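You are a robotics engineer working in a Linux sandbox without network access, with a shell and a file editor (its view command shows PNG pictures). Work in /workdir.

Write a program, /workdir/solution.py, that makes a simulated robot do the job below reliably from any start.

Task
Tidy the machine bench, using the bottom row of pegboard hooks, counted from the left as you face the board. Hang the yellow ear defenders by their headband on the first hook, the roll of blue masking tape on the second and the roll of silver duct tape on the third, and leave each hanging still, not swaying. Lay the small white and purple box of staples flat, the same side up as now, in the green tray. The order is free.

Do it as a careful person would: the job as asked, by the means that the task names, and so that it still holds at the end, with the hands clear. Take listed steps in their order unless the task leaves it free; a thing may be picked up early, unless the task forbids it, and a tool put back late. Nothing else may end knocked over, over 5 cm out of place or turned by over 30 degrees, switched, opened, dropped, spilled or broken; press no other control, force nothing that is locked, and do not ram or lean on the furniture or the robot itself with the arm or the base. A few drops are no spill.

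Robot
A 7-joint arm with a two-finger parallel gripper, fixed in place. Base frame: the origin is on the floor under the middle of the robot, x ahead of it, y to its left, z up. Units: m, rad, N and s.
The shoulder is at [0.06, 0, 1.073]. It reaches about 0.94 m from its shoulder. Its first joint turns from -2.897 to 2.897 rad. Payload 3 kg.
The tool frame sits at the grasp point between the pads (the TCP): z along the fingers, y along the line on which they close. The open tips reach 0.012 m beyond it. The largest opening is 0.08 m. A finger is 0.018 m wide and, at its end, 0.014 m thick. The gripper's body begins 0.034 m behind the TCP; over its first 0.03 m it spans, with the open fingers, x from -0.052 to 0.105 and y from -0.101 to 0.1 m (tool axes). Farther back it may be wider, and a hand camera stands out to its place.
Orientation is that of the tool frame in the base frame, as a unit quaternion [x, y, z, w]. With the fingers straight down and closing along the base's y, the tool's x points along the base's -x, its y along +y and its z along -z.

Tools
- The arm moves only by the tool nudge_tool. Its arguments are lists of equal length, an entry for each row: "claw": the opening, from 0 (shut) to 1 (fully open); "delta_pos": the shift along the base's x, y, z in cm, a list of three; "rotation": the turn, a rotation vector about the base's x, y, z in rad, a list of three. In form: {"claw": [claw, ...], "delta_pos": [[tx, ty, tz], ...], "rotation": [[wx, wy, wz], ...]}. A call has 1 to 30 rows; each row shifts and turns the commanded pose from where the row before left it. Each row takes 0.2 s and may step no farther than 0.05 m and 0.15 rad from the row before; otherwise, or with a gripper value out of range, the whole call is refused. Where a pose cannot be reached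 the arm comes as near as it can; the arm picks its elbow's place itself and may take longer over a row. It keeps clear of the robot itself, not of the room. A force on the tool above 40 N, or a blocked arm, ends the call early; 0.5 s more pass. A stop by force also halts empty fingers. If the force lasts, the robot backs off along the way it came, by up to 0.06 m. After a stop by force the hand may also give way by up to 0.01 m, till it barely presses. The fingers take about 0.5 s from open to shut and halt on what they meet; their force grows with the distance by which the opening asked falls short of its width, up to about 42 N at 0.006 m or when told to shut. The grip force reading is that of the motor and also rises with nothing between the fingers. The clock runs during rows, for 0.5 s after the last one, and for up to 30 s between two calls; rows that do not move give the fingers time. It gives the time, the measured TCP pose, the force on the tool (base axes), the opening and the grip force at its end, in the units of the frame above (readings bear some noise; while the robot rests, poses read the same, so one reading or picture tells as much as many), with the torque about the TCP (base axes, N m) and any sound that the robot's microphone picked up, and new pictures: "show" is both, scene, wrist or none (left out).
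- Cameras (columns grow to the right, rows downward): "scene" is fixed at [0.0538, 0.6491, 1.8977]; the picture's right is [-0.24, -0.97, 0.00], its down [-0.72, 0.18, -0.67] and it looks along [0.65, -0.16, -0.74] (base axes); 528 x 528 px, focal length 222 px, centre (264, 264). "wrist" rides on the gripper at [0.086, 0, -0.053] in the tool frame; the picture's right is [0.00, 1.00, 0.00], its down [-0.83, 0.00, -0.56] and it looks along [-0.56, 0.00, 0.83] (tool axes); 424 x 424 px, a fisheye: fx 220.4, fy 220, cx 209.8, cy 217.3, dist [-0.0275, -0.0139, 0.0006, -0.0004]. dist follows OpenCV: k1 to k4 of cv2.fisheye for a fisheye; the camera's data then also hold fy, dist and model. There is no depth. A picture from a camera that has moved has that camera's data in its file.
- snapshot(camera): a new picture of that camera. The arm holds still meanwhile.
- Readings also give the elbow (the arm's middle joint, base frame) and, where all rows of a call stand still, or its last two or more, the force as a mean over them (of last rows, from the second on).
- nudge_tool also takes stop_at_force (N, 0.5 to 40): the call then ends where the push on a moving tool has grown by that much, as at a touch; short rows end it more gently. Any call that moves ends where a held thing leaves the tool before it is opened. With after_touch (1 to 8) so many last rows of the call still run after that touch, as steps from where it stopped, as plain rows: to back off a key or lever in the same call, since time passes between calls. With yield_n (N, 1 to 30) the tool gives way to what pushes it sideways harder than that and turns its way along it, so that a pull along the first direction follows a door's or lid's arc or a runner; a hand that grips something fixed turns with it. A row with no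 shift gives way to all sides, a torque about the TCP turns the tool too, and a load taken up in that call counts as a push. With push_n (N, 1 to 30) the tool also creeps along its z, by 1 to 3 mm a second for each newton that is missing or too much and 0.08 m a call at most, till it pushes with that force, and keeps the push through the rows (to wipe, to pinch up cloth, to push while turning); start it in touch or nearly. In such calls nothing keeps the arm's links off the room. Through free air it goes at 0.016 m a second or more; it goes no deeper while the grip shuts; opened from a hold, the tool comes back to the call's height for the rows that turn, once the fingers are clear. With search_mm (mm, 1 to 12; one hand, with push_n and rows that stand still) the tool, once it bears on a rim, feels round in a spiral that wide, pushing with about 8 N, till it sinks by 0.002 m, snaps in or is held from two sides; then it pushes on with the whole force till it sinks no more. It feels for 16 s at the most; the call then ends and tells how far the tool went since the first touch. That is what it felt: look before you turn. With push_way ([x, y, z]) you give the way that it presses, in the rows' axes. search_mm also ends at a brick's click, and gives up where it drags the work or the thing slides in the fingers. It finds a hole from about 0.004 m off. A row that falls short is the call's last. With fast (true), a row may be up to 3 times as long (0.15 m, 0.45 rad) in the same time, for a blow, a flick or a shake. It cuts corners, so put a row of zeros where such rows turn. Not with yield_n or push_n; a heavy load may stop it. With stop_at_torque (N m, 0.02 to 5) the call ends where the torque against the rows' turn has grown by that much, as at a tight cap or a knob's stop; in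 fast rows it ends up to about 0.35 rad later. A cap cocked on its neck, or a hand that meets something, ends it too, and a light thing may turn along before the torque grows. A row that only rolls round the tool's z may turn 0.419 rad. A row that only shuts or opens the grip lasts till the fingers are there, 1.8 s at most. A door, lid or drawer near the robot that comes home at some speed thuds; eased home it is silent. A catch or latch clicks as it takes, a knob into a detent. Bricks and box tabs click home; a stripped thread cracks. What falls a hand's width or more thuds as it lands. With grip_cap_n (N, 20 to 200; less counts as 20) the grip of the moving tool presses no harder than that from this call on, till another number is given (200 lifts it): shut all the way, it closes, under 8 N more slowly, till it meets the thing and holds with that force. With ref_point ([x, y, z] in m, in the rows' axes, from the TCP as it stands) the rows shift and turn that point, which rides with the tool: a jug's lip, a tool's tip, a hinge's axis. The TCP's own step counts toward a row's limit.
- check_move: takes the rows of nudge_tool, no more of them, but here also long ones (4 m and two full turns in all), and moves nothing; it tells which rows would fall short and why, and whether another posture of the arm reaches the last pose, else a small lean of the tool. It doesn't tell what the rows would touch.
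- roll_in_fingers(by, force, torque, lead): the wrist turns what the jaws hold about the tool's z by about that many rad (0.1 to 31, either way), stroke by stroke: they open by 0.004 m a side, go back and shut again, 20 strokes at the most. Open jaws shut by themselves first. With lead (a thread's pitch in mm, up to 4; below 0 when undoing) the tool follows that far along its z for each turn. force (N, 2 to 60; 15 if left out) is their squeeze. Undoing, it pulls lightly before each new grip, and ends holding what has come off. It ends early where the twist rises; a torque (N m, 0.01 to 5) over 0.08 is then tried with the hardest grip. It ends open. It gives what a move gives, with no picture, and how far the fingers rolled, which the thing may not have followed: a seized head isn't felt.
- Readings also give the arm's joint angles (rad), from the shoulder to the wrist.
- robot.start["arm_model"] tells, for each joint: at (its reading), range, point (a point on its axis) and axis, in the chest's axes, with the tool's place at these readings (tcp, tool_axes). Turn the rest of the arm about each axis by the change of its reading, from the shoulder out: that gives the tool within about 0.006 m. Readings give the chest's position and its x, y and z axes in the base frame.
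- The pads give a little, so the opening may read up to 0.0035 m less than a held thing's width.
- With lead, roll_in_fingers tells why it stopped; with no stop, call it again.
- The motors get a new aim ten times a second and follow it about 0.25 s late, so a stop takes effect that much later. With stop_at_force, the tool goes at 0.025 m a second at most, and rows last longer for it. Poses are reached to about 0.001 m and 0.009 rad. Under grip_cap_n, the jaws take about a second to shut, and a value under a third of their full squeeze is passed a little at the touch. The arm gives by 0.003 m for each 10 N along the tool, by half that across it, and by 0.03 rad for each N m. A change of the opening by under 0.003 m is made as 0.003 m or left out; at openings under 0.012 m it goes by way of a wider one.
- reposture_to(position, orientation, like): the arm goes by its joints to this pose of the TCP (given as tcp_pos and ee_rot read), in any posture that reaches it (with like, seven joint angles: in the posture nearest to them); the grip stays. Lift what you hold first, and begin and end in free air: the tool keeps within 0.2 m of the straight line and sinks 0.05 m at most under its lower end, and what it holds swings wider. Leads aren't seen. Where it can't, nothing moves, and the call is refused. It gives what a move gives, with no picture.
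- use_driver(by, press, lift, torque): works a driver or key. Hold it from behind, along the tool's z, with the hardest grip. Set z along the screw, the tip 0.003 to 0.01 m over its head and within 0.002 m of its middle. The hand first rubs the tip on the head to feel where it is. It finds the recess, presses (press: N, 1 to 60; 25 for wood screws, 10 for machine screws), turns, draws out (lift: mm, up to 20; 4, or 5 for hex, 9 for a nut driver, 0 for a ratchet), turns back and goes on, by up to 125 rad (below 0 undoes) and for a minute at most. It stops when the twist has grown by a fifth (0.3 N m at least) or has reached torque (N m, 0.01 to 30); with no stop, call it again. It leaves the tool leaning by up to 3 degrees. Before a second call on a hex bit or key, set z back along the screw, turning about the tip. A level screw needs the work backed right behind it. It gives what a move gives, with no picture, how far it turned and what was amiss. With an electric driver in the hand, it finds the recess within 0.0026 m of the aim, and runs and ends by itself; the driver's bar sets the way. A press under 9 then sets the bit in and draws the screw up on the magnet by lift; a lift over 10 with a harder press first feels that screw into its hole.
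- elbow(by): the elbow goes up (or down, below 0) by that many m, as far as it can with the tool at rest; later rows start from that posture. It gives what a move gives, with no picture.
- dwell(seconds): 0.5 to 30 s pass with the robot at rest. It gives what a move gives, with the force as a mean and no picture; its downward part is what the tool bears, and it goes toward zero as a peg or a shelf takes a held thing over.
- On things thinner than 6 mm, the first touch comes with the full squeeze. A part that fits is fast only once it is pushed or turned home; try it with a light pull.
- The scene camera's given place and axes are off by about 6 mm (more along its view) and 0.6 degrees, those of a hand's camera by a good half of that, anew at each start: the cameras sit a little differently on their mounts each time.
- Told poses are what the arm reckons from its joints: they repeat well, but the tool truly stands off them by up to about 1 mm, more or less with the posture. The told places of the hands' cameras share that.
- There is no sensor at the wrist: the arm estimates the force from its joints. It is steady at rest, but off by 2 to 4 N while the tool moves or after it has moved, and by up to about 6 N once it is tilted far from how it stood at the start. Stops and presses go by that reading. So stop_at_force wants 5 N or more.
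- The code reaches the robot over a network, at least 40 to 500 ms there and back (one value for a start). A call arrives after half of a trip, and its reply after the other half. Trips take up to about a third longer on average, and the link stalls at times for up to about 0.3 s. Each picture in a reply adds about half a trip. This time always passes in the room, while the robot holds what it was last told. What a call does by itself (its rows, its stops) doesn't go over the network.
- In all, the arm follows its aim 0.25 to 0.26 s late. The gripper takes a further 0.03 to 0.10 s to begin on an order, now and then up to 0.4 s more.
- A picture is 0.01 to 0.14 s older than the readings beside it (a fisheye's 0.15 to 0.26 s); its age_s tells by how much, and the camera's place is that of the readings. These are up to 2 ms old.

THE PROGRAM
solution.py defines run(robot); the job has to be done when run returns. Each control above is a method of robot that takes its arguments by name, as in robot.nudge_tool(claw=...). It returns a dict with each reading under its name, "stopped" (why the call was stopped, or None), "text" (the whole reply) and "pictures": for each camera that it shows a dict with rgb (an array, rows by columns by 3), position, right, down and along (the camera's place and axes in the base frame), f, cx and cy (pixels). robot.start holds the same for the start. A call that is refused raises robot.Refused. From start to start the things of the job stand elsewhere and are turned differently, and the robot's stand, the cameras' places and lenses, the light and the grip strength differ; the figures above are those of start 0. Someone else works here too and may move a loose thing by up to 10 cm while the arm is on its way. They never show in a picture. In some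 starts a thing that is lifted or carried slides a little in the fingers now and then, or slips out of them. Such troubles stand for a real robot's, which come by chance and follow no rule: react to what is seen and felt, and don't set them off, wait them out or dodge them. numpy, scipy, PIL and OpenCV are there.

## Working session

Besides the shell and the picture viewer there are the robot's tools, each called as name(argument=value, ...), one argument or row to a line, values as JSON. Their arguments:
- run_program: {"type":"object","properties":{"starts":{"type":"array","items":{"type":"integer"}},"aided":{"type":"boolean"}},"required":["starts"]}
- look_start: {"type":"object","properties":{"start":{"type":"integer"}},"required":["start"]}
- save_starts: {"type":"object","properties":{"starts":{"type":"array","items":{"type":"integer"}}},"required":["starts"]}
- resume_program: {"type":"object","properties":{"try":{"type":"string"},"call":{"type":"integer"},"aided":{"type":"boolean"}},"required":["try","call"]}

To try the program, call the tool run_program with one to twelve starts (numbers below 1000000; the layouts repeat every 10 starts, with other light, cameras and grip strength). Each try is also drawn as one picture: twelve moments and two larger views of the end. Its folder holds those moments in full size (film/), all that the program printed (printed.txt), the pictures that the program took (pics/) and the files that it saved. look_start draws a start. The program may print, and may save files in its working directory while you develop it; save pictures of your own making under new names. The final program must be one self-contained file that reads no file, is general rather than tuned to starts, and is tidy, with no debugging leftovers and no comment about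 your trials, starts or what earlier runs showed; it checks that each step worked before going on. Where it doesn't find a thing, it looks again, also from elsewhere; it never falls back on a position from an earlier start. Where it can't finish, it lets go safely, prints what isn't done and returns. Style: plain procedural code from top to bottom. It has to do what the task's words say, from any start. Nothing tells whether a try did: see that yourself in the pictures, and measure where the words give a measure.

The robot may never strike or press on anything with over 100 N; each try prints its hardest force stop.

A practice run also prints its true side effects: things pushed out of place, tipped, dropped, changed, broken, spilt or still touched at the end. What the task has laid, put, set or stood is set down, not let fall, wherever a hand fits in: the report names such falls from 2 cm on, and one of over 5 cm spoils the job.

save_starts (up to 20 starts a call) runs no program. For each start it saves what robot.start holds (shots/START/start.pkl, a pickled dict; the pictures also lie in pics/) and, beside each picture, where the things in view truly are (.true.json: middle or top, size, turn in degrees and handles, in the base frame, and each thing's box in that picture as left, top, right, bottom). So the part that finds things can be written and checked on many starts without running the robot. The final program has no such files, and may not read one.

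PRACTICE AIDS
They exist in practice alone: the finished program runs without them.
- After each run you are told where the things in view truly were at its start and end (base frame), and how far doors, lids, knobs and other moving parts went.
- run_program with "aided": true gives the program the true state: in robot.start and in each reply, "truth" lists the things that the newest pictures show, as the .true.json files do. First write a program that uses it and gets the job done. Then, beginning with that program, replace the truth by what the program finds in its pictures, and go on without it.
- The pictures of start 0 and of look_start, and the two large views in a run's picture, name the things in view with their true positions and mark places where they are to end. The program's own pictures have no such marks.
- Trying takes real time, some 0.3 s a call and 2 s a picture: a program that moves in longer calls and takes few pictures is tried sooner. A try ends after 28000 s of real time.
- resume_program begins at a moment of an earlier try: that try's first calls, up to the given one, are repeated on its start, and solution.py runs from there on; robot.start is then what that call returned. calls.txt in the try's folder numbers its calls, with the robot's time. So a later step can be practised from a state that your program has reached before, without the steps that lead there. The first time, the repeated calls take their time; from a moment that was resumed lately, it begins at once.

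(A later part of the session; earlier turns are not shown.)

```bash
cd /workdir/dev; ls; wc -l src/*; grep -n "def push_ways" -A75 src/60_work.py
```

```text
__pycache__
all.py
base.py
build.sh
cam.py
d_box.py
d_box_tail.py
d_end.py
d_end_tail.py
d_near.py
d_near_tail.py
d_scatter.py
d_scatter_tail.py
d_tray.py
d_tray_tail.py
dbg.py
drv1.py
drv2.py
endbox.py
final.py
final_v1.py
jars.py
kin.py
lay.py
m_scene0.png
m_scene1.png
m_wrist0.png
m_wrist1.png
mont.py
mont2.py
o1.txt
o2.txt
off.py
room.py
seg.sh
shapes.py
show.py
slips.py
src
src_v1
src_v2
src_v3
src_v4
src_v5
story.py
summ.sh
t1.py
t10.py
t11.py
t2.py
t20.py
t21.py
t22.py
t23.py
t24.py
t25.py
t26.py
t27.py
t28.py
t3.py
t30.py
t31.py
t32.py
t33.py
t34.py
t35.py
t36.py
t37.py
t38.py
t39.py
t4.py
t40.py
t41.py
t42.py
t43.py
t44.py
t45.py
t46.py
t47.py
t48.py
t5.py
t50.py
t51.py
t52.py
t53.py
t54.py
t55.py
t56.py
t57.py
t6.py
t7.py
t8.py
t9.py
tr.py
z.png
z1.png
  112 src/10_head.py
   52 src/15_shapes.py
  226 src/20_arm.py
   79 src/30_cam.py
  188 src/40_board.py
  233 src/50_find.py
  361 src/60_work.py
   83 src/90_run.py
 1334 total
74:def push_ways(s, name):
75-    """The ways to push a thing to open bench, with their costs and the best first; broadside if it stands on edge."""
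76-    pose, ways = s.places[name], []
77-    for heading in np.arange(16) * np.pi / 8:
78-        way = moved(turn(Z, heading), X)
79-        rooms = [room_round(s, name, shift(length * way) @ pose) for length in np.linspace(0, PUSH_LENGTH, 5)]
80-        end, beyond = (pose[:3, 3] + length * way for length in (PUSH_LENGTH, 1.5 * PUSH_LENGTH))
81-        if min(rooms) > min(rooms[0], 0.01) - 0.002 and over_bench(beyond):
82-            off_middle = np.linalg.norm(end[:2] - BENCH_MIDDLE)
83-            edgeways = np.hypot(*pose[:2, 2]) - abs(way @ pose[:3, 2])
84-            ways.append((20 * off_middle + 60 * max(0, 0.1 - rooms[-1]) + 8 * edgeways, way))
85-    return sorted(ways, key=lambda way: way[0])
86-
87-
88-def pushing_poses(outline, tool, way):
89-    """The poses on a line through a tool pose from which the shut fingertips are first to meet an outline."""
90-    backs = np.arange(-0.05, 0.15, 0.008)
91-    points = moved(inv(tool), outline) + backs[:, None, None] * (way @ tool[:3, :3])
92-    gaps = box_gaps(hand_boxes(0), points.reshape(-1, 3)).reshape(len(backs), len(outline), -1).min(axis=1)
93-    return [shift(-back * way) @ tool for back, here, ahead in zip(backs[2:], gaps[2:], gaps)
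94-            if here.min() > 0.005 and ahead[0] < 0 < ahead[2:].min()]
95-
96-
97-def pushing_heights(bottom, top):
98-    """The heights for a push, each with a cost. A tall thing is to tip over; a low one can be caught at its top."""
99-    heights = [(0, height) for height in np.arange(bottom + 0.02, top - 0.002, 0.02)]
100-    return heights[-2:] if top - bottom > 0.09 else heights + [(3, top + 0.005)] * int(top - bottom < 0.05)
101-
102-
103-def pushes(s, name):
104-    """The ways to push a thing with shut fingers: a cost, the tool's pose, no opening and the tool's shift."""
105-    outline, options = moved(s.places[name], SHAPES[name].points), []
106-    heights = pushing_heights(outline[:, 2].min(), outline[:, 2].max())
107-    for cost, way in push_ways(s, name):
108-        push = (PUSH_LENGTH + 0.01) * way
109-        for aside, (extra, height) in product([0, -0.02, 0.02, -0.04, 0.04, -0.08, 0.08], heights):
110-            place = s.places[name][:2, 3] + aside * np.cross(Z, way)[:2]
111-            for (pitch, heading), roll in product(LEANS, np.arange(8) * np.pi / 4):
112-                for tool in pushing_poses(outline, hand_pose([*place, height], pitch, heading, roll), way):
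113-                    tight = max(crowding(s, pose, name, 0) for pose in (tool, shift(push) @ tool))
114-                    options.append((12 + cost + extra + tight + 50 * abs(aside) + abs(pitch), tool, 0, push))
115-        if sum(option[0] < 20 + cost for option in options) > 100:
116-            break
117-    return options
118-
119-
120-def cheapest(s, options, limit=np.inf):
121-    """Of some (cost, tool pose, ...) at the bench, the best one with the arm's posture counted in, or None."""
122-    best = None
123-    for option in sorted(options, key=lambda option: option[0]):
124-        cost, tool = option[:2]
125-        if cost >= limit:
126-            break
127-        twist = np.linalg.norm(turn_between(tool_pose(s), tool))
128-        cost += posture_for(s, *way_down(tool))[0] + (0.3 if s.held else 0.1) * twist
129-        limit, best = (cost, option[1:]) if cost < limit else (limit, best)
130-    DEBUG("  cheapest", round(limit, 2), best and ("tool x", best[0][:3, 0], "z", best[0][:3, 2], "at", best[0][:3, 3], best[1:]))
131-    return best
132-
133-
134-def choose_approach(s, name):
135-    """The tool's pose in a thing's frame and the fingers' opening; and a push, where there is no good grip."""
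136-    if name != BOX and s.places[name][2, 2] < 0:
137-        s.places[name] = s.places[name] @ turn(Y, np.pi)  # both sides are alike
138-    pose = s.places[name]
139-    grips = carrying_grips(s, name) if lies_right(name, pose) else righting_grips(pose) if name == BOX else []
140-    options = [(cost + crowding(s, pose @ grip, name, width + SLACK[name]), pose @ grip, width + SLACK[name], None)
141-               for cost, grip, width in grips]
142-    best = cheapest(s, options, 14) or cheapest(s, options + pushes(s, name))
143-    if best is None:
144-        raise RuntimeError(f"there is no room for the hand at the {name}")
145-    return inv(pose) @ best[0], *best[1:]
146-
147-
148-def approach(s, name):
149-    """Bring the fingers to a thing, looking again on the way in case it has been moved.
```

```bash
cd /workdir/dev; python final.py; cat /workdir/solution.py | sed -n 1,420p
```

```text
unused globals []
1316 lines
"""Tidy the machine bench: hang three things on the pegboard, lay the staple box in the tray.

Poses are 4 x 4 matrices in the room frame, which is set up from the pegboard as the wrist camera
finds it: the origin lies on the floor under the board, 0.075 m left of the first hook; x points into
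the wall, y to the left and z up. The state of the work is passed round as `s`.
"""
from functools import cache, partial
from itertools import product
from types import SimpleNamespace

import cv2
import numpy as np
from scipy.optimize import least_squares
from scipy.spatial.distance import cdist
from scipy.spatial.transform import Rotation

X, Y, Z = np.eye(3)
inv = np.linalg.inv

BENCH_TOP = 0.88
BENCH_MIDDLE = (-0.37, -0.47)
BORER_TABLE = 0.925
# The heights on which loose things may lie, each with its x and y range.
LEVELS = {BENCH_TOP: ((-0.69, 0.0), (-1.04, -0.10)), BORER_TABLE: ((-0.60, -0.10), (-1.04, -0.66))}
HOLE_PITCH = 0.0254
# What stands round the pegboard and has to be kept clear of: x, y and z ranges.
FURNITURE = np.array([
    [[0.0, 1.0], [-3.0, 2.0], [0.0, 3.0]],            # wall
    [[-0.105, 0.0], [-0.74, -0.17], [1.29, 1.326]],   # shelf
    [[-0.093, 0.0], [-0.50, -0.17], [1.29, 1.364]],   # jars on the shelf
    [[-0.09, 0.0], [-0.9, 0.0], [1.6, 1.8]],          # upper row of hooks
    [[-0.09, 0.0], [-0.88, -0.74], [1.40, 1.6]],      # hooks further right
    [[-0.58, -0.10], [-1.12, -0.70], [0.0, 0.925]],   # borer: base and table
    [[-0.38, -0.28], [-1.12, -0.74], [0.0, 0.975]],   # borer: fence
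    [[-0.37, -0.13], [-0.95, -0.87], [0.0, 1.2]],     # borer: column and spindle
    [[-0.41, -0.11], [-0.985, -0.84], [1.15, 1.29]],  # borer: head
    [[-0.30, -0.12], [-0.985, -0.84], [1.2, 1.45]],   # borer: motor
    [[-0.54, -0.30], [-1.02, -0.97], [1.22, 1.42]],   # borer: feed lever
    [[-0.52, -0.362], [-0.243, -0.178], [0.0, 0.928]],  # nailer: body
    [[-0.52, -0.362], [-0.229, -0.192], [0.0, 0.941]],  # nailer: top of the body
    [[-0.60, -0.415], [-0.232, 0.02], [0.0, 0.93]],   # nailer: handle and magazine
    [[-0.21, -0.11], [-0.378, -0.125], [0.0, 0.899]],  # offcut
    [[-0.173, -0.135], [-0.378, -0.125], [0.0, 0.913]],  # moulding on the offcut
])
# On the way from place to place the hand also stays above the loose things and out of the hook row.
NO_THROUGHWAY = np.vstack([FURNITURE, [[[-0.8, 0.0], [-1.2, 0.1], [0.0, 1.0]],
                                       [[-0.1, 0.0], [-0.9, 0.0], [1.3, 1.6]]]])
OPEN_SPACE = (-0.46, -0.50, 1.16), (-0.40, -0.35, 1.45)  # where the hand can turn freely: two opposite corners
# The hand's pitch and places for looking at the whole bench, the wall's foot, the borer, and the bench from nearer.
VIEWPOINTS = [(-0.28, [(-0.46, -0.56, 1.17), (-0.46, -0.30, 1.17), (-0.275, -0.27, 1.17), (-0.275, -0.53, 1.17)]),
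              (0.15, [(-0.26, -0.30, 1.13), (-0.24, -0.47, 1.13), (-0.24, -0.63, 1.15)]),
              (-0.28, [(-0.40, -0.66, 1.18), (-0.52, -0.72, 1.15), (-0.56, -0.80, 1.15)]),
              (-0.28, [(-0.54, -0.62, 1.15), (-0.52, -0.40, 1.13), (-0.36, -0.20, 1.13), (-0.25, -0.45, 1.12)])]

EAR, BLUE, DUCT, BOX, TRAY = "ear defenders", "masking tape", "duct tape", "staple box", "tray"
SLACK = {EAR: 0.012, BLUE: 0.024, DUCT: 0.023, BOX: 0.016}  # how much wider than a grip the fingers open
SURE = {EAR: 0.6, BLUE: 0.7, DUCT: 0.7, BOX: 0.72, TRAY: 0.7}  # a likeness that leaves no doubt
FAINT = 0.45  # a likeness that is too poor to go by
# How far from the board, and how far under its hook's bar, a thing's origin is to hang.
SEAT = {EAR: (0.053, 0.130), BLUE: (0.031, 0.038), DUCT: (0.049, 0.038)}
PUSH_LENGTH = 0.1  # how far a thing is pushed out of a tight spot
# How the hand may lean for such a push: its pitch and heading.
LEANS = [(0, 0), (0.35, 0), (0.7, 0), (-0.4, 0), (-0.75, 0), (0.5, 1.6), (0.5, -1.6), (0.75, -2.0), (0.5, -2.4)]


# ---------------------------------------------------------------- geometry

def shift(*place):
    pose = np.eye(4)
    pose[:3, 3] = np.hstack(place)
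    return pose


def turn(axis, angle=1.0):
    pose = np.eye(4)
    pose[:3, :3] = cv2.Rodrigues(np.asarray(axis, float) * angle)[0]
    return pose


def frame(x_axis, y_axis, z_axis):
    pose = np.eye(4)
    pose[:3, :3] = np.column_stack([x_axis, y_axis, z_axis])
    return pose


def moved(pose, points):
    return np.asarray(points) @ pose[:3, :3].T + pose[:3, 3]


def turn_between(start, end):
    return Rotation.from_matrix(end[:3, :3] @ start[:3, :3].T).as_rotvec()


def distance(one, other):
    return np.linalg.norm(one[:3, 3] - other[:3, 3])


def box_gaps(boxes, points):
    """The distance of each point (rows) from each box (columns); below zero inside it."""
    beyond = np.maximum(boxes[:, :, 0] - points[:, None], points[:, None] - boxes[:, :, 1])
    return np.linalg.norm(np.maximum(beyond, 0), axis=2) + np.minimum(beyond.max(axis=2), 0)


def grid(xs, ys, zs):
    return np.stack(np.meshgrid(xs, ys, zs, indexing="ij"), -1).reshape(-1, 3).astype(float)


def hand_pose(place, pitch=0.0, heading=0.0, roll=0.0):
    """Fingers down and camera towards the robot; then rolled, pitched forward and turned left."""
    return shift(place) @ turn(Z, heading) @ turn(Y, -pitch) @ frame(-X, Y, -Z) @ turn(Z, roll)


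# ---------------------------------------------------------------- the things

def band(colour, inner, outer, width, start=0.0, end=2 * np.pi, middle=0.0):
    """Convex pieces that make up a ring, or a part of one, round the z axis."""
    angles = np.linspace(start, end, 21)
    return [(colour, np.array([(radius * np.cos(angle), middle + radius * np.sin(angle), z)
                               for angle in angles[i:i + 2] for radius in (inner, outer)
                               for z in (-width / 2, width / 2)])) for i in range(20)]


def cup(colour, side, sections):
    angles = np.linspace(0, 2 * np.pi, 20, endpoint=False)
    return [(colour, np.array([(side * x, 0.049 * size * np.cos(angle), 0.041 * size * np.sin(angle))
                               for x, size in sections for angle in angles]))]


def brick(colour, length, width, height, faces):
    """Points on the faces of a brick that lie across its first two or all three axes."""
    half = np.array([length, width, height]) / 2
    points = grid(*(np.linspace(-size, size, 2 + int(size / 0.006)) for size in half))
    return [(colour, points[np.isclose(np.abs(points), half)[:, :faces].any(axis=1)])]


def shape(pieces, *lies):
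    """A thing made of convex pieces, and the ways it can lie: each a turn, and how many headings look unlike."""
    names, corners = zip(*pieces)
    return SimpleNamespace(colours=names, points=np.vstack(corners), lies=lies,
                           cuts=np.cumsum([len(piece) for piece in corners])[:-1],
                           middles=np.array([piece.mean(axis=0) for piece in corners]))


# z is up as a thing lies at first. The ear defenders' origin is between the cups, y towards the headband.
FLAT, ON_EDGE, ON_END = np.eye(4), turn(X, np.pi / 2), turn(Y, np.pi / 2)
SHAPES = {
    BLUE: shape(band("blue", 0.041, 0.056, 0.025) + band("any", 0.038, 0.041, 0.025), (FLAT, 1), (ON_EDGE, 18)),
    DUCT: shape(band("grey", 0.041, 0.0575, 0.048) + band("any", 0.038, 0.041, 0.048), (FLAT, 1), (ON_EDGE, 18)),
    EAR: shape(band("dark", 0.048, 0.057, 0.028, -0.35, np.pi + 0.35, 0.083)
               + [piece for side in (-1, 1) for piece in
                  cup("black", side, ((0.012, 0.88), (0.017, 0.98), (0.027, 0.98)))
                  + cup("yellow", side, ((0.027, 1.0), (0.045, 0.92), (0.056, 0.72), (0.06, 0.45)))],
               (turn(X, -0.2), 36), (ON_END, 36)),
    BOX: shape(brick("grey", 0.1, 0.04, 0.025, 3), (FLAT, 18), (ON_EDGE, 18), (ON_END, 18)),
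    TRAY: shape(brick("green", 0.2, 0.3, 0.07, 2), (FLAT, 18)),
}


def resting(name, lie, level):
    """The pose in which a thing that is turned like `lie` touches a level."""
    lie = frame(*lie[:3, :3].T)
    return shift(0, 0, level - moved(lie, SHAPES[name].points)[:, 2].min()) @ lie


# ---------------------------------------------------------------- the arm and its clearance

def arm_chain(s, joints):
    """The tool's pose, and a point on the axis and the axis of each joint."""
    model = s.robot.start["arm_model"]
    link = s.base @ shift(s.robot.start["chest position"]) @ frame(*s.robot.start["chest axes"])
    points, axes = [], []
    for angle, at, point, axis in zip(joints, model["at"], model["point"], model["axis"]):
        points.append(moved(link, point))
        axes.append(link[:3, :3] @ axis)
        joint = turn(axis, angle - at)
        joint[:3, 3] = point - joint[:3, :3] @ point
        link = link @ joint
    return link @ shift(model["tcp"]) @ frame(*model["tool_axes"]), np.array(points), np.array(axes)


def solve_arm(s, target, seed):
    """Joint angles for a tool pose, near the seed and with the elbow up; None if out of reach."""
    low, high = (np.array(s.robot.start["arm_model"]["range"]) + [0.08, -0.08]).T
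    low[3] = 0.55  # the elbow is straight at a little less than this
    joints = np.array(seed, float)
    for step in range(60):
        tool, points, axes = arm_chain(s, joints)
        error = np.r_[target[:3, 3] - tool[:3, 3], 0.3 * turn_between(tool, target)]
        jacobian = np.r_[np.cross(axes, tool[:3, 3] - points).T, 0.3 * axes.T]
        outside = np.clip(joints, low, high) - joints
        stiffness = 1.0 * (outside != 0)
        upright = np.array([0, 0, 2e-5, 0, 4e-6, 0, 0])
        change = np.linalg.solve(jacobian.T @ jacobian + np.diag(stiffness + upright + 2e-4),
                                 jacobian.T @ error + stiffness * outside - upright * joints)
        if np.abs(change).max() < 2e-3 and step:
            break
        joints += change * min(1.0, 0.35 / np.abs(change).max(initial=1e-9))
    return joints if np.linalg.norm(error) < 0.002 and np.abs(outside).max() < 0.02 else None


def awkwardness(s, joints):
    low, high = np.array(s.robot.start["arm_model"]["range"]).T
    near_limit = np.maximum(0, 0.45 - np.minimum(joints - low, high - joints)).sum()
    return 0.8 * abs(joints[2]) + 0.3 * abs(joints[4]) + 3 * near_limit + 2 * max(0, joints[4] - 1)


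def points_down(tool):
    return tool[2, 2] < -0.4


def posture_for(s, *way):
    """The cost and the joint angles of the best posture at the first pose for going on through the others."""
    place = moved(inv(s.base), way[-1][:3, 3])
    best = (np.inf, None)
    twists, bend = ([0], 1.4) if points_down(way[-1]) else ([0, -1.3, 1.3], 0.2)
    for wrist in grid(twists, [bend], [-2.9, -1.3, 0.3, 1.7]):
        joints, cost = [np.arctan2(place[1], place[0]), 0.1, 0, 1.7, *wrist], 0
        for target in way[::-1]:
            joints = solve_arm(s, target, joints)
            gap = arm_gap(s, joints) if s.knows_room and joints is not None else 1.0
            if joints is None or gap < 0.003 or points_down(target) and (abs(joints[2]) > 1 or joints[5] < 0.2):
                break
            cost = max(cost, awkwardness(s, joints) + 80 * max(0, 0.02 - gap))
        else:
            best = (cost, joints) if cost < best[0] else best
    return best


def finger_points(opening):
    """Corners of the two fingers in the tool frame: tip, slanting part and root of each."""
    outlines = [[(0, 0.012), (0.014, 0.012), (0, -0.009), (0.015, -0.009)],
                [(0, -0.009), (0.015, -0.009), (0.012, -0.027), (0.026, -0.025)],
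                [(0.012, -0.027), (0.026, -0.025), (0.011, -0.036), (0.026, -0.036)]]
    return np.array([[(x, side * (opening / 2 + y), z) for y, z in outline for x in (-0.009, 0.009)]
                     for side in (-1, 1) for outline in outlines])


def hand_boxes(opening):
    """Boxes round the fingertips, the fingers' roots, the palm, the camera and the flange, in the tool frame."""
    tips, roots = opening / 2 + 0.015, opening / 2 + 0.026
    return np.array([[[-0.009, 0.009], [-tips, tips], [-0.012, 0.012]],
                     [[-0.011, 0.011], [-roots, roots], [-0.034, -0.012]],
                     [[-0.024, 0.024], [-0.101, 0.101], [-0.05, -0.034]],
                     [[-0.032, 0.032], [-0.101, 0.101], [-0.1, -0.05]],
                     [[-0.052, 0.105], [-0.028, 0.028], [-0.1, -0.04]],
                     [[-0.088, 0.044], [-0.035, 0.035], [-0.155, -0.1]]])


@cache
def hand_points(opening):
    return np.vstack([grid(*(np.linspace(low, high, 2 + int((high - low) / 0.02)) for low, high in box))
                      for box in hand_boxes(opening)])


def arm_gap(s, joints):
    """The least distance of the wrist and forearm from the furniture."""
    tool, points, axes = arm_chain(s, joints)
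    elbow, wrist = points[3], points[5]
    balls = [(moved(tool, (0, 0, z)), 0.05) for z in (-0.10, -0.15, -0.20, -0.25)]
    balls += [(wrist + axes[5] * 0.085 - axes[4] * back, 0.055) for back in (0, 0.1)]
    balls += [(wrist + (elbow - wrist) * share, 0.07) for share in (0, 0.25, 0.5, 0.75, 1)]
    centres, radii = map(np.array, zip(*balls))
    return (box_gaps(FURNITURE, centres) - radii[:, None]).min()


def route_gap(s, stops):
    """What is left of the margin on the way through some postures; at its ends it may be as tight as they are."""
    outline = hand_points(0.08)
    if s.held:
        outline = np.vstack([outline, moved(s.in_hand, SHAPES[s.held].points[::5])])
    postures = np.vstack([np.linspace(one, other, 4 + int(6 * np.abs(other - one).max()))
                          for one, other in zip(stops, stops[1:])])
    hands = np.array([moved(arm_chain(s, joints)[0], outline) for joints in postures])
    gaps = np.array([min(arm_gap(s, joints), box_gaps(NO_THROUGHWAY, hand).min())
                     for joints, hand in zip(postures, hands)])
    margins = [gap + 0.1 * np.linalg.norm(hands - hand, axis=2).max(axis=1)
               for gap, hand in ((gaps[0] - 0.005, hands[0]), (max(0.02, gaps[-1] - 0.005), hands[-1]))]
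    return np.min(gaps - np.minimum(np.minimum(*margins), 0.045))


# ---------------------------------------------------------------- moving

def tool_pose(s, reply=None):
    reply = reply or s.reply
    return s.base @ shift(reply["tcp_pos"]) @ turn(Rotation.from_quat(reply["ee_rot"]).as_rotvec())


def rows_through(s, targets, step):
    """Rows for nudge_tool that lead in straight lines through the poses."""
    start, shifts, turns = inv(s.base) @ tool_pose(s), [], []
    for target in targets:
        end = inv(s.base) @ target
        way, twist = end[:3, 3] - start[:3, 3], turn_between(start, end)
        count = 1 + int(max(np.linalg.norm(way) / step, np.linalg.norm(twist) / min(0.13, 4 * step)))
        shifts += [list(100 * way / count)] * count
        turns += [list(twist / count)] * count
        start = end
    return shifts, turns


def nudge(s, shifts, turns, **options):
    claw = [s.opening / 0.08] * len(shifts)
    s.reply = s.robot.nudge_tool(claw=claw, delta_pos=shifts, rotation=turns, **options)
    check_hold(s)
    return s.reply["stopped"] is None


def check_hold(s):
    if s.held and (s.reply["width"] < 0.01 or "left the tool" in str(s.reply["stopped"])):
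        name, s.held = s.held, None
        raise RuntimeError(f"the {name} slipped out of the fingers")


def glide(s, *targets, step=0.035, touch=None):
    """Move the tool in straight lines. False if it was stopped, e.g. by a push of `touch` newtons."""
    shifts, turns = rows_through(s, targets, step)
    options = {"stop_at_force": touch} if touch else {}
    return all(nudge(s, shifts[i:i + 30], turns[i:i + 30], **options) for i in range(0, len(shifts), 30))


def set_fingers(s, opening):
    s.opening = opening
    nudge(s, [[0, 0, 0]] * 3, [[0, 0, 0]] * 3)


def way_to(s, joints, target):
    """The tool's poses on the way by the joints from here to a target."""
    return [arm_chain(s, q)[0] for q in np.linspace(s.reply["joint angles"], joints, 13)[1:-1]] + [target]


def reposture(s, joints, target):
    """Go by the joints to a tool pose. If the arm refuses, lead the tool a part of that way in rows."""
    goal, way = inv(s.base) @ target, way_to(s, joints, target)
    for first in (0, 4, 8):
        try:
            s.reply = s.robot.reposture_to(position=list(goal[:3, 3]), like=list(joints),
                                           orientation=list(Rotation.from_matrix(goal[:3, :3]).as_quat()))
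            break
        except s.robot.Refused:
            if not glide(s, *way[first:first + 4]):
                break
    check_hold(s)


def drawn_in(s, joints, share):
    """A posture some share nearer to the open space over the bench, the hand turned alike to the room or the arm."""
    tool, (shoulder, *_), _ = arm_chain(s, joints)
    here = tool[:3, 3]
    there = here + share * (np.clip(here, *OPEN_SPACE) - here)
    swing = np.arctan2(*(there - shoulder)[1::-1]) - np.arctan2(*(here - shoulder)[1::-1])
    nearer = [solve_arm(s, shift(there) @ turn(Z, angle) @ shift(-here) @ tool, joints) for angle in (0, swing)]
    return min((option for option in nearer if option is not None), key=partial(awkwardness, s), default=joints)


def clear_route(s, start, end):
    """The postures to pass between two others: the least detour that is clear, else the clearest, or None."""
    best = (route_gap(s, [start, end]), [])
    for share in (0.3, 0.6, 1):
        for stops in ([(start + end) / 2], [start], [end], [start, end], [start, (start + end) / 2, end]):
            if best[0] < 0:
                route = [drawn_in(s, joints, share) for joints in stops]
                best = max(best, (route_gap(s, [start, *route, end]), route), key=lambda option: option[0])
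    return best[1] if best[0] > -0.025 else None


def plan_travel(s, *way):
    """The postures, each with its tool pose, that lead to the first of some poses; none if there is no way."""
    _, end = posture_for(s, *way)
    route = None if end is None else clear_route(s, np.array(s.reply["joint angles"]), end)
    return [] if route is None else [(joints, arm_chain(s, joints)[0]) for joints in route] + [(end, way[0])]


def travel(s, *way):
    """Go through free air to a tool pose, in a posture from which the further poses are in reach."""
    stops = plan_travel(s, *way)
    if not stops:
        s.blocked.append(way[-1])
        raise RuntimeError("there is no clear way for the arm")
    for joints, pose in stops:
        gently = s.held and points_down(tool_pose(s)) and points_down(way[0])
        if not gently or glide(s, *way_to(s, joints, pose), step=0.02) and distance(tool_pose(s), pose) > 0.005:
            reposture(s, joints, pose)
        if s.reply["stopped"]:
            raise RuntimeError(f"the arm was stopped on its way: {s.reply['stopped']}")


# ---------------------------------------------------------------- pictures

def look(s):
    """A new wrist picture, taken once the arm has settled."""
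    nudge(s, [[0, 0, 0]], [[0, 0, 0]], show="wrist")
    picture = s.reply["pictures"]["wrist"]
    told = shift(picture["position"]) @ frame(picture["right"], picture["down"], picture["along"])
    return SimpleNamespace(rgb=picture["rgb"], lens=picture, told=told, reply=s.reply, colours=None, load=[])


def camera_pose(s, view):
    return s.base @ view.told @ s.mount


def lens_spread(lens, angle):
    return np.polyval([*np.asarray(lens["dist"])[::-1], 1.0], np.minimum(angle, 1.4) ** 2)


def project(s, view, points):
    """Pixels at which points appear in the fisheye picture."""
    local, lens = moved(inv(camera_pose(s, view)), points), view.lens
    sideways = np.hypot(local[..., 0], local[..., 1]) + 1e-9
    angle = np.arctan2(sideways, local[..., 2])
    scale = angle * lens_spread(lens, angle) / sideways
    return local[..., :2] * scale[..., None] * [lens["f"], lens["fy"]] + [lens["cx"], lens["cy"]]


def lens_rays(lens, pixels):
    """Unit rays through pixels, in the camera's axes."""
    flat = (pixels - [lens["cx"], lens["cy"]]) / [lens["f"], lens["fy"]]
    angle = radius = np.linalg.norm(flat, axis=-1) + 1e-9
    for _ in range(8):
        angle = radius / lens_spread(lens, angle)
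    return np.concatenate([flat * (np.sin(angle) / radius)[..., None], np.cos(angle)[..., None]], -1)
```

```bash
sed -n 420,880p /workdir/solution.py
```

```text
    return np.concatenate([flat * (np.sin(angle) / radius)[..., None], np.cos(angle)[..., None]], -1)


def on_plane(s, view, pixels, axis, level):
    """Where the rays through pixels meet the plane on which the given coordinate is `level`."""
    camera = camera_pose(s, view)
    rays = lens_rays(view.lens, pixels) @ camera[:3, :3].T
    return camera[:3, 3] + rays * ((level - camera[axis, 3]) / rays[..., axis])[..., None]


def sample(image, pixels):
    """An image's values at an array of pixels; zero outside."""
    pixels = np.float32(pixels)
    flat = pixels if pixels.ndim == 3 else pixels.reshape(1, -1, 2)
    values = cv2.remap(image, flat, None, cv2.INTER_LINEAR)
    return values.reshape(pixels.shape[:-1] + image.shape[2:])


def blur(image, sigma):
    return cv2.GaussianBlur(np.float32(image), (0, 0), sigma)


def open_view(s, view):
    """1 where the picture shows the room, 0 on the dark rim, the palm, the fingers and the view's load."""
    height, width = view.rgb.shape[:2]
    rays = lens_rays(view.lens, np.stack(np.meshgrid(np.arange(width), np.arange(height)), -1))
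    tool = tool_pose(s, view.reply)
    camera = inv(tool) @ camera_pose(s, view)
    along = rays @ camera[:3, :3].T
    past_palm = along[..., 2] * (camera[0, 3] - 0.024) > along[..., 0] * (camera[2, 3] + 0.032)
    mask = np.uint8(past_palm & (blur(view.rgb.max(axis=2), 1.5) > 7) & (rays[..., 2] > np.cos(1.12)))
    for part in [*finger_points(view.reply["width"]), *view.load]:
        cv2.fillConvexPoly(mask, cv2.convexHull(np.int32(project(s, view, moved(tool, part)))), 0)
    return np.float32(cv2.erode(mask, np.ones((7, 7), np.uint8)))


def tints(s, rgb, sigma=0.8):
    """Red over green, green over blue, and brightness: logarithms, all zero for the palm's white."""
    red, green, blue = np.moveaxis(np.log((blur(rgb, sigma) + 2) / s.white), -1, 0).astype(np.float32)
    return red - green, green - blue, (red + green + blue) / 3


def ramp(values, zero, one):
    return np.clip((values - zero) / (one - zero), 0, 1)


# ---------------------------------------------------------------- the pegboard and its hooks

def board_brown(s, rgb, sigma):
    warm, yellow, light = tints(s, rgb, sigma)
    return (warm > 0.2) & (yellow > 0.25) & (warm > 0.45 * yellow) & (light > -2.5)


def dark_spots(rgb, usable, size):
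    """Centres of the dark spots of about the given radius in pixels."""
    red = rgb[..., 0] + 1.0
    depth = blur(red, size) / blur(red, 3.5 * size)
    window = np.ones((2 * int(2.5 * size) + 1,) * 2, np.uint8)
    rows, columns = np.nonzero((depth == cv2.erode(depth, window)) & (depth < 0.95) & usable)
    inside = (np.minimum(rows, columns) > 0) & (rows < red.shape[0] - 1) & (columns < red.shape[1] - 1)
    rows, columns = rows[inside], columns[inside]
    offsets = []
    for down, right in ((0, 1), (1, 0)):
        before, after = depth[rows - down, columns - right], depth[rows + down, columns + right]
        offsets.append((before - after) / (2 * (before + after - 2 * depth[rows, columns]) + 1e-9))
    return np.column_stack([columns + offsets[0], rows + offsets[1]])


def board_plane(s, view):
    """The upright plane on which the holes in a picture form the pegboard's grid, or None."""
    camera = camera_pose(s, view)
    holes = dark_spots(view.rgb, board_brown(s, view.rgb, 3) & (open_view(s, view) > 0), 1.0)
    rays = lens_rays(view.lens, holes) @ camera[:3, :3].T
    rays = rays[rays[:, 2] > -0.4]
    if len(rays) < 60:
        return None
    rays = rays[::1 + len(rays) // 400]
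    depths = 0.3 * 1.004 ** np.arange(270)
    best = (0, 0, 0)
    for heading in np.arctan2(*rays.mean(axis=0)[1::-1]) + np.arange(-1.2, 1.2, 0.01):
        ahead, left, up = moved(turn(Z, -heading), rays).T
        phases = np.float32(2 * np.pi / HOLE_PITCH * depths[:, None, None]
                            * np.array([left, up]) / np.maximum(ahead, 0.1))
        agreement = np.hypot(np.cos(phases).mean(axis=2), np.sin(phases).mean(axis=2)).min(axis=1)
        best = max(best, (agreement.max(), heading, depths[agreement.argmax()]))
    agreement, heading, depth = best
    if agreement < 0.3:
        return None
    return shift(camera[0, 3], camera[1, 3], 0) @ turn(Z, heading) @ shift(depth, 0, 0)


def board_sheet(s, view, ys, zs, out=0.0):
    """The picture laid flat on the board (rows go down it), and where that is in open view."""
    pixels = project(s, view, grid([-out], ys, zs).reshape(len(ys), len(zs), 3).transpose(1, 0, 2))
    return sample(np.float32(view.rgb), pixels), sample(open_view(s, view), pixels) > 0.99


def board_edge(s, view):
    """The y of the board's left edge."""
    ys = np.arange(0.8, -1.0, -0.002)
    sheet, seen = board_sheet(s, view, ys, np.arange(1.7, 1.2, -0.002))
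    brown = cv2.morphologyEx(np.uint8(seen & board_brown(s, sheet, 1)), cv2.MORPH_OPEN, np.ones((5, 5)))
    _, labels, sizes, _ = cv2.connectedComponentsWithStats(brown)
    board = labels == 1 + np.argmax(sizes[1:, cv2.CC_STAT_AREA])
    return ys[np.argmax(board.sum(axis=0) > 40)]


def steel(s, view):
    """How much each pixel looks like bare steel in front of the brown board."""
    blue = np.log(blur(view.rgb[..., 2], 0.6) + 2)
    grey = blue - np.log(blur(view.rgb[..., 0], 0.6) + 2)
    seen = open_view(s, view)
    board = (seen > 0) & board_brown(s, view.rgb, 1)
    lead = [layer - blur(layer * board, 8) / (blur(board, 8) + 1e-6) for layer in (grey, blue)]
    return np.float32(ramp(lead[0], 0.05, 0.6) * ramp(lead[1], -0.35, 0.25) * seen)


def hook_row(s, view):
    """Points on the strip of board between the shelf and the upper hooks, and the steel seen there."""
    points = 0.001 * grid([-2], range(-30, -700, -1), range(1450, 1570)).reshape(670, 120, 3)
    return points, sample(steel(s, view), project(s, view, points))


def hook_plate(s, view):
    """The pixel at which the first hook's broad plate appears."""
    points, metal = hook_row(s, view)
    return project(s, view, points.reshape(-1, 3)[np.argmax(blur(metal, 8))])


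def calibrate(s, views):
    """Fit the board's plane and the camera's seat on the hand to the holes seen from several sides.

    The hook's plate in the first two pictures settles which hole is which; then all holes have to lie
    on one grid. Returns the y and z of a hole, or None if the pictures do not agree.
    """
    base, sights = s.base, []
    plates = [(view, hook_plate(s, view)) for view in views[:2]]
    for view in views:
        _, y, z = camera_pose(s, view)[:3, 3]
        ys, zs = y + np.arange(0.3, -0.3, -0.001), z + np.arange(0.25, -0.25, -0.001)
        sheet, seen = board_sheet(s, view, ys, zs)
        usable = cv2.erode(np.uint8(seen & board_brown(s, sheet, 5)), np.ones((13, 13), np.uint8))
        spots = dark_spots(sheet, usable > 0, 2.5)
        points = np.column_stack([0 * spots[:, 0], [ys[0], zs[0]] - 0.001 * spots])
        sights.append((view, project(s, view, points)))

    def waves(change):
        s.base = shift(0.003 * change[0], 0, 0) @ turn(Z, 0.01 * change[1]) @ base
        s.mount = shift(0.003 * change[2:5]) @ turn(0.006 * change[5:8])
        return [np.exp(2j * np.pi / HOLE_PITCH * on_plane(s, view, pixels, 0, 0)[:, 1:])
                for view, pixels in sights]

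    def plate_gap():
        return np.subtract(*[on_plane(s, view, pixel, 0, -0.002) for view, pixel in plates])

    def misfit(change, one_grid):
        seen = [np.vstack(waves(change))] if one_grid else waves(change)
        off_grid = np.vstack([np.angle(wave / wave.mean(axis=0)) for wave in seen]).ravel() / 0.2
        return np.r_[np.arcsinh(np.arcsinh(off_grid)), plate_gap() * (0 if one_grid else 3000), 3 * change[2:]]

    change = np.zeros(8)
    for one_grid in (False, True):
        change = least_squares(misfit, change, args=(one_grid,), max_nfev=25).x
    agreement = np.vstack(waves(change)).mean(axis=0)
    if np.abs(agreement).min() < 0.6 or np.abs(plate_gap()).max() > 0.008:
        return None
    return np.angle(agreement) * HOLE_PITCH / (2 * np.pi)


def hook_roots(s, views, hole):
    """Where the tops of the first three hooks' bars leave the board, from the left; None if not seen."""
    rows = [hook_row(s, view) for view in views]
    points, shanks = rows[0][0], np.mean([metal for _, metal in rows], axis=0)
    shanks = cv2.GaussianBlur(shanks, (0, 0), sigmaX=5, sigmaY=1.5)
    found = []
    for _ in range(3):
        column, row = np.unravel_index(np.argmax(shanks), shanks.shape)
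        if shanks[column, row] < 0.15:
            return None
        near = np.s_[max(0, column - 30):column + 31, max(0, row - 20):row + 21]
        weight = np.maximum(shanks[near] - 0.5 * shanks[column, row], 0)[..., None]
        found.append((points[near] * weight).sum(axis=(0, 1)) / weight.sum())
        shanks[max(0, column - 80):column + 81] = 0
    _, ys, zs = np.array(found).T
    ys = hole[0] + HOLE_PITCH * np.round((np.sort(ys)[::-1] - hole[0]) / HOLE_PITCH)
    return [np.array([0, y, zs.mean() - 0.007]) for y in ys] if np.ptp(zs) < 0.008 else None


def find_board(s):
    """Look round for the pegboard and set up the room frame. Returns a picture that faces it."""
    shoulder = arm_chain(s, s.reply["joint angles"])[1][0] * [1, 1, 0]

    def look_out(heading):
        target = hand_pose(shoulder + moved(turn(Z, heading), (0.42, 0, 1.42)), 0.9, heading)
        reposture(s, posture_for(s, target)[1], target)
        return look(s)

    here = tool_pose(s)
    inward = shoulder - here[:3, 3] * [1, 1, 0]
    glide(s, shift(inward * (1 - 0.36 / np.linalg.norm(inward)) + 0.04 * Z) @ here)
    for heading in (0.3, 0.9, -0.3, -0.9, 1.5, -1.5):
        plane = board_plane(s, look_out(heading))
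        if plane is not None:
            view = look_out(np.arctan2(plane[1, 0], plane[0, 0]))
            plane = board_plane(s, view)
        if plane is not None:
            s.base = inv(plane) @ s.base
            s.base = shift(0, -board_edge(s, view), 0) @ s.base
            s.knows_room = True
            return view
    raise RuntimeError("the pegboard was not found")


def find_hooks(s):
    """Find the pegboard, calibrate the wrist camera on it and measure the hooks."""
    facing = find_board(s)
    for left, out in ((0, 0), (0.05, 0.04), (-0.05, 0.02)):
        views = []
        for x, y, pitch, heading, roll in ((-0.30, -0.38, 1.0, 0, 0), (-0.27, -0.30, 1.65, 0, np.pi),
                                           (-0.20, -0.22, 1.65, 0.35, np.pi), (-0.20, -0.47, 1.65, -0.3, np.pi)):
            travel(s, hand_pose((x - out, y + left, 1.47), pitch, heading, roll))
            views.append(look(s))
        hole = calibrate(s, views + [facing])
        roots = None if hole is None else hook_roots(s, views, hole)
        if roots:
            back = shift(0, -0.075 - roots[0][1], 0)
            s.base = back @ s.base
            return {name: moved(back, root) for name, root in zip((EAR, BLUE, DUCT), roots)}
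    raise RuntimeError("the hooks were not found")


# ---------------------------------------------------------------- finding the things

def colours(s, view):
    """For each colour: how well each pixel shows it, and how much better than the pixels round it."""
    if view.colours is None:
        warm, yellow, light = tints(s, view.rgb)
        brown = warm + yellow + 0.25 * np.minimum(light, 0)
        black = ramp(light, -0.7, -1.2) * ramp(brown, 0.4, 0.15) * ramp(warm, -0.2, -0.08)
        shown = {
            "blue": ramp(warm, 0, -0.25) * ramp(yellow, 0.05, -0.2),
            "green": ramp(warm, 0, -0.2) * ramp(yellow, 0.05, 0.25),
            "yellow": ramp(yellow - 1.6 * warm + 0.08 * np.minimum(light + 0.3, 0), 0.04, 0.18) * ramp(warm, 0, 0.05),
            "black": black, "dark": black,  # two names, so that cushions and headband count each by itself
            "purple": ramp(yellow - warm, -0.08, -0.2) * ramp(warm, -0.1, 0),
            "grey": ramp(brown, 0.30, 0.08) * ramp(light, -1.4, -0.9) * ramp(warm, -0.2, -0.08)}
        seen = view.seen = open_view(s, view)
        around = blur(seen, 12) + 1e-6
        view.colours = {name: (np.float32(layer * seen), np.float32((layer - blur(layer * seen, 12) / around) * seen))
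                        for name, layer in shown.items()}
    return view.colours


def paint(thing, pixels, depths, size):
    """A mask for each of a thing's colours, from the pixels of its corners; near pieces cover far ones."""
    names = sorted(set(thing.colours))
    labels = np.zeros(size, np.uint8)
    pieces = np.split(np.int32(16 * np.clip(pixels, -2000, 2000)), thing.cuts)
    for i in np.argsort(-depths):
        cv2.fillConvexPoly(labels, cv2.convexHull(pieces[i]), 1 + names.index(thing.colours[i]), shift=4)
    return {name: np.uint8(labels == 1 + i) for i, name in enumerate(names) if name != "any"}


def masks(s, view, name, pose):
    """Where a thing in this pose would show its colours in a picture."""
    thing = SHAPES[name]
    depths = np.linalg.norm(moved(pose, thing.middles) - camera_pose(s, view)[:3, 3], axis=1)
    return paint(thing, project(s, view, moved(pose, thing.points)), depths, view.rgb.shape[:2])


def halo(mask, width):
    return cv2.dilate(mask, cv2.getStructuringElement(cv2.MORPH_ELLIPSE, (2 * width + 1,) * 2)) - mask


def likeness(s, views, name, pose):
    """From 0 to 1: do the pictures show the thing's colours inside its outline, and not round it?"""
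    sums = {}
    for view in views:
        shown = colours(s, view)
        for colour, mask in masks(s, view, name, pose).items():
            sums[colour] = sums.get(colour, 1e-6) + np.array(
                [(layer * part).sum() for part in (mask, halo(mask, 8)) for layer in (shown[colour][0], view.seen)])
    return np.mean([inside / max(area, 250) - 0.7 * outside / rim for inside, area, outside, rim in sums.values()])


def label_side(s, views, pose):
    """Above zero if the box's purple label is on the broad face towards its z, below if on the other."""
    evidence = 0
    for view in views:
        x, y, z = moved(inv(pose), camera_pose(s, view)[:3, 3])
        face = grid(np.linspace(-0.045, 0.045, 31), np.linspace(-0.019, 0.019, 39), [0.0125 * np.sign(z)])
        pixels = project(s, view, moved(pose, face))
        purple = sample(colours(s, view)["purple"][0], pixels) - 0.03 * sample(view.seen, pixels)
        evidence += purple.mean() * np.sign(z) * max(0, abs(z) - 0.0125) / np.linalg.norm([x, y, z]) ** 3
    return evidence


def shows_purple(s, views, pose):
    """Whether there is some of the label's purple within the outline of the box in this pose."""
    outlines = [masks(s, view, BOX, pose)["grey"] for view in views]
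    purple = sum((colours(s, view)["purple"][0] * outline).sum() for view, outline in zip(views, outlines))
    return purple > 0.02 * sum((view.seen * outline).sum() for view, outline in zip(views, outlines))


def refine(s, views, name, start, freedoms, step=0.006, axes=np.eye(4)):
    """Shift (freedoms 0 to 2) and turn (3 to 5) a thing along some axes until its outline fits the pictures."""
    def fit(trial):
        return sum(cv2.mean(colours(s, view)[colour][1], mask)[0] * cv2.countNonZero(mask)
                   for view in views for colour, mask in masks(s, view, name, trial).items())

    best, pose = fit(start), start
    for _ in range(30):
        before = best
        for freedom in freedoms:
            for change in np.eye(6)[freedom] * [[step], [-step]]:
                way, twist = change.reshape(2, 3) @ axes[:3, :3].T
                trial = shift(pose[:3, 3] + way) @ turn(twist / 0.06) @ shift(-pose[:3, 3]) @ pose
                score = fit(trial)
                if score > best:
                    best, pose = score, trial
                    break
        step /= 2 if best == before else 1
        if step < 0.0003:
            break
    if name in (BLUE, DUCT):  # a roll's turn about its own axis doesn't show
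        pose = pose @ turn(Z, -turn_between(start, pose) @ pose[:3, 2])
    return pose


def over_bench(place):
    (front, _), (_, left) = LEVELS[BENCH_TOP]
    return place[0] > front and place[1] < left


def lies_free(name, pose):
    """Whether a thing could lie there: over the bench and not sunk into the furniture."""
    gaps = box_gaps(FURNITURE, moved(pose, [(0, 0, 0), *SHAPES[name].points[::3]])).min(axis=1)
    return over_bench(pose[:3, 3]) and gaps[0] > 0 and np.mean(gaps < -0.008) < 0.15


def settle(s, views, name, guess, known=False):
    """The likeness and pose that fit best near a guess; tilted or raised only if that is clearly better."""
    pose = refine(s, views, name, guess, (0, 1, 5))
    score = likeness(s, views, name, pose)
    if 0.2 < score < 0.88 and name != TRAY:
        tilted = refine(s, views, name, pose, range(6))
        tilted_score = likeness(s, views, name, tilted) - 0.05
        score, pose = (tilted_score, tilted) if tilted_score > score else (score, pose)
    unmistakable = name != BOX or score > 0.75 or known and distance(pose, guess) < 0.01
    return score * (lies_free(name, pose) and (unmistakable or shows_purple(s, views, pose))), pose


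def guesses(s, views, name, lie, headings, level):
    """The likeliest poses of a thing that lies on a level, by matching its plan with the pictures."""
    thing, rest, cell = SHAPES[name], resting(name, lie, level), 0.004
    xs, ys = (np.arange(low - 0.04, high + 0.04, cell) for low, high in LEVELS[level])
    maps = {}
    for colour in set(thing.colours) - {"any"}:
        height = moved(rest, thing.middles[np.array(thing.colours) == colour])[:, 2].mean()
        pixels = [project(s, view, grid(xs, ys, [height]).reshape(len(xs), len(ys), 3)) for view in views]
        shown = sum(sample(colours(s, view)[colour][0], at) for view, at in zip(views, pixels))
        maps[colour] = shown / np.maximum(sum(sample(view.seen, at) for view, at in zip(views, pixels)), 1)
    half = int(np.linalg.norm(thing.points, axis=1).max() / cell) + 6
    found = []
    for heading in np.arange(headings) * np.pi / 18:
        pose = turn(Z, heading) @ rest
        plan = paint(thing, moved(pose, thing.points)[:, 1::-1] / cell + half,
                     -moved(pose, thing.middles)[:, 2], (2 * half + 1,) * 2)
        match = sum(cv2.filter2D(maps[colour], -1, mask / mask.sum() - halo(mask, 4) / halo(mask, 4).sum(),
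                                 borderType=cv2.BORDER_CONSTANT)
                    for colour, mask in plan.items() if mask.any())[10:-10, 10:-10]
        for _ in range(5):
            i, j = np.unravel_index(np.argmax(match), match.shape)
            found.append((match[i, j], shift(xs[10 + i], ys[10 + j], 0) @ pose))
            match[max(0, i - 12):i + 13, max(0, j - 12):j + 13] = -1
    kept = []
    for score, pose in sorted(found, key=lambda guess: -guess[0]):
        new = all(distance(pose, other) > 0.05 or name == EAR and pose[:3, 1] @ other[:3, 1] < 0.5 for other in kept)
        if score > 0.1 and new and lies_free(name, pose):
            kept.append(pose)
    return kept[:10]


def locate(s, views, name, last_seen=None):
    """The likeness and the pose in which the pictures show a thing lying.

    Away from where it was last seen, it has to show beyond doubt and within a hand's move of there.
    """
    best = (0.0, None) if last_seen is None else settle(s, views, name, last_seen, known=True)
    if best[0] < SURE[name]:
        to_beat = 0 if last_seen is None else max(best[0] + 0.15, SURE[name])
        found = [(likeness(s, views, name, pose), pose) for lie, level in product(SHAPES[name].lies, LEVELS)
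                 for pose in guesses(s, views, name, *lie, level)
                 if last_seen is None or distance(pose, last_seen) < 0.14]
        for score, guess in sorted(found, key=lambda guess: -guess[0])[:4]:
            fit = settle(s, views, name, guess) if score > max(0.1, best[0] - 0.25) else best
            best = fit if fit[0] > max(best[0], to_beat) else best
    return best


def lie_is_plain(s, views, score, pose):
    """From 0 to 1: how clearly the box fits better so than tipped over. From some sides the two look alike."""
    level = moved(pose, SHAPES[BOX].points)[:, 2].min()
    tipped = shift(pose[:2, 3], 0) @ resting(BOX, pose @ ON_EDGE, level)
    return ramp(score - likeness(s, views, BOX, refine(s, views, BOX, tipped, (0, 1, 5))), -0.04, 0.1)


def survey(s, wanted):
    """Look over the bench and note where the loose things lie; from more places, till the wanted ones are sure."""
    scores = dict.fromkeys([*s.to_do, TRAY], FAINT)
    s.places = {name: pose for name, pose in s.places.items() if name not in scores}
    set_fingers(s, 0.08)
    for pitch, spots in VIEWPOINTS:
        views = []
        for pose in (hand_pose(spot, pitch) for spot in spots):
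            if plan_travel(s, pose):
                travel(s, pose)
                views.append(look(s))
        for name in [name for name in scores if views and scores[name] < SURE[name]]:
            score, pose = locate(s, views, name)
            if name == BOX and score > FAINT:
                score = FAINT + (score - FAINT) * lie_is_plain(s, views, score, pose)
            if score > scores[name]:
                scores[name], s.places[name] = score, same_side_up(s, views, pose) if name == BOX else pose
        s.doubtful = {name for name in scores if scores[name] < SURE[name]}
        if not s.doubtful & wanted:
            return


def same_side_up(s, views, pose):
    """The box's pose, turned over if need be so that its z points to the side that was up at first."""
    evidence = label_side(s, views, pose)
    if s.undisturbed:
        s.label_up = np.sign(evidence)
    return pose @ turn(X, np.pi) if evidence * s.label_up < 0 else pose


def look_again(s, name):
    """Bring a thing's place up to date from a new picture. Tells how far it has moved."""
    view, before = look(s), s.places.pop(name)
    view.load = [moved(s.in_hand, SHAPES[s.held].points)] if s.held else []
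    score, pose = locate(s, [view], name, before)
    if score < FAINT:
        raise RuntimeError(f"lost sight of the {name}")
    s.places[name] = same_side_up(s, [view], pose) if name == BOX else pose
    return np.abs(moved(s.places[name] - before, SHAPES[name].points)).max()


def check_in_hand(s):
    """See whether the held thing has slid or turned between the pads, and note how it sits now."""
    view, tool = look(s), tool_pose(s)
    start = tool @ s.in_hand
    pose = refine(s, [view], s.held, start, (0, 1, 2, 4), axes=tool)
    before, after = (likeness(s, [view], s.held, trial) for trial in (start, pose))
    if after < 0.35:
        raise RuntimeError(f"the {s.held} does not sit in the fingers as it was taken")
    if after > before + 0.03:
        s.in_hand = inv(tool) @ pose


# ---------------------------------------------------------------- taking a thing
```

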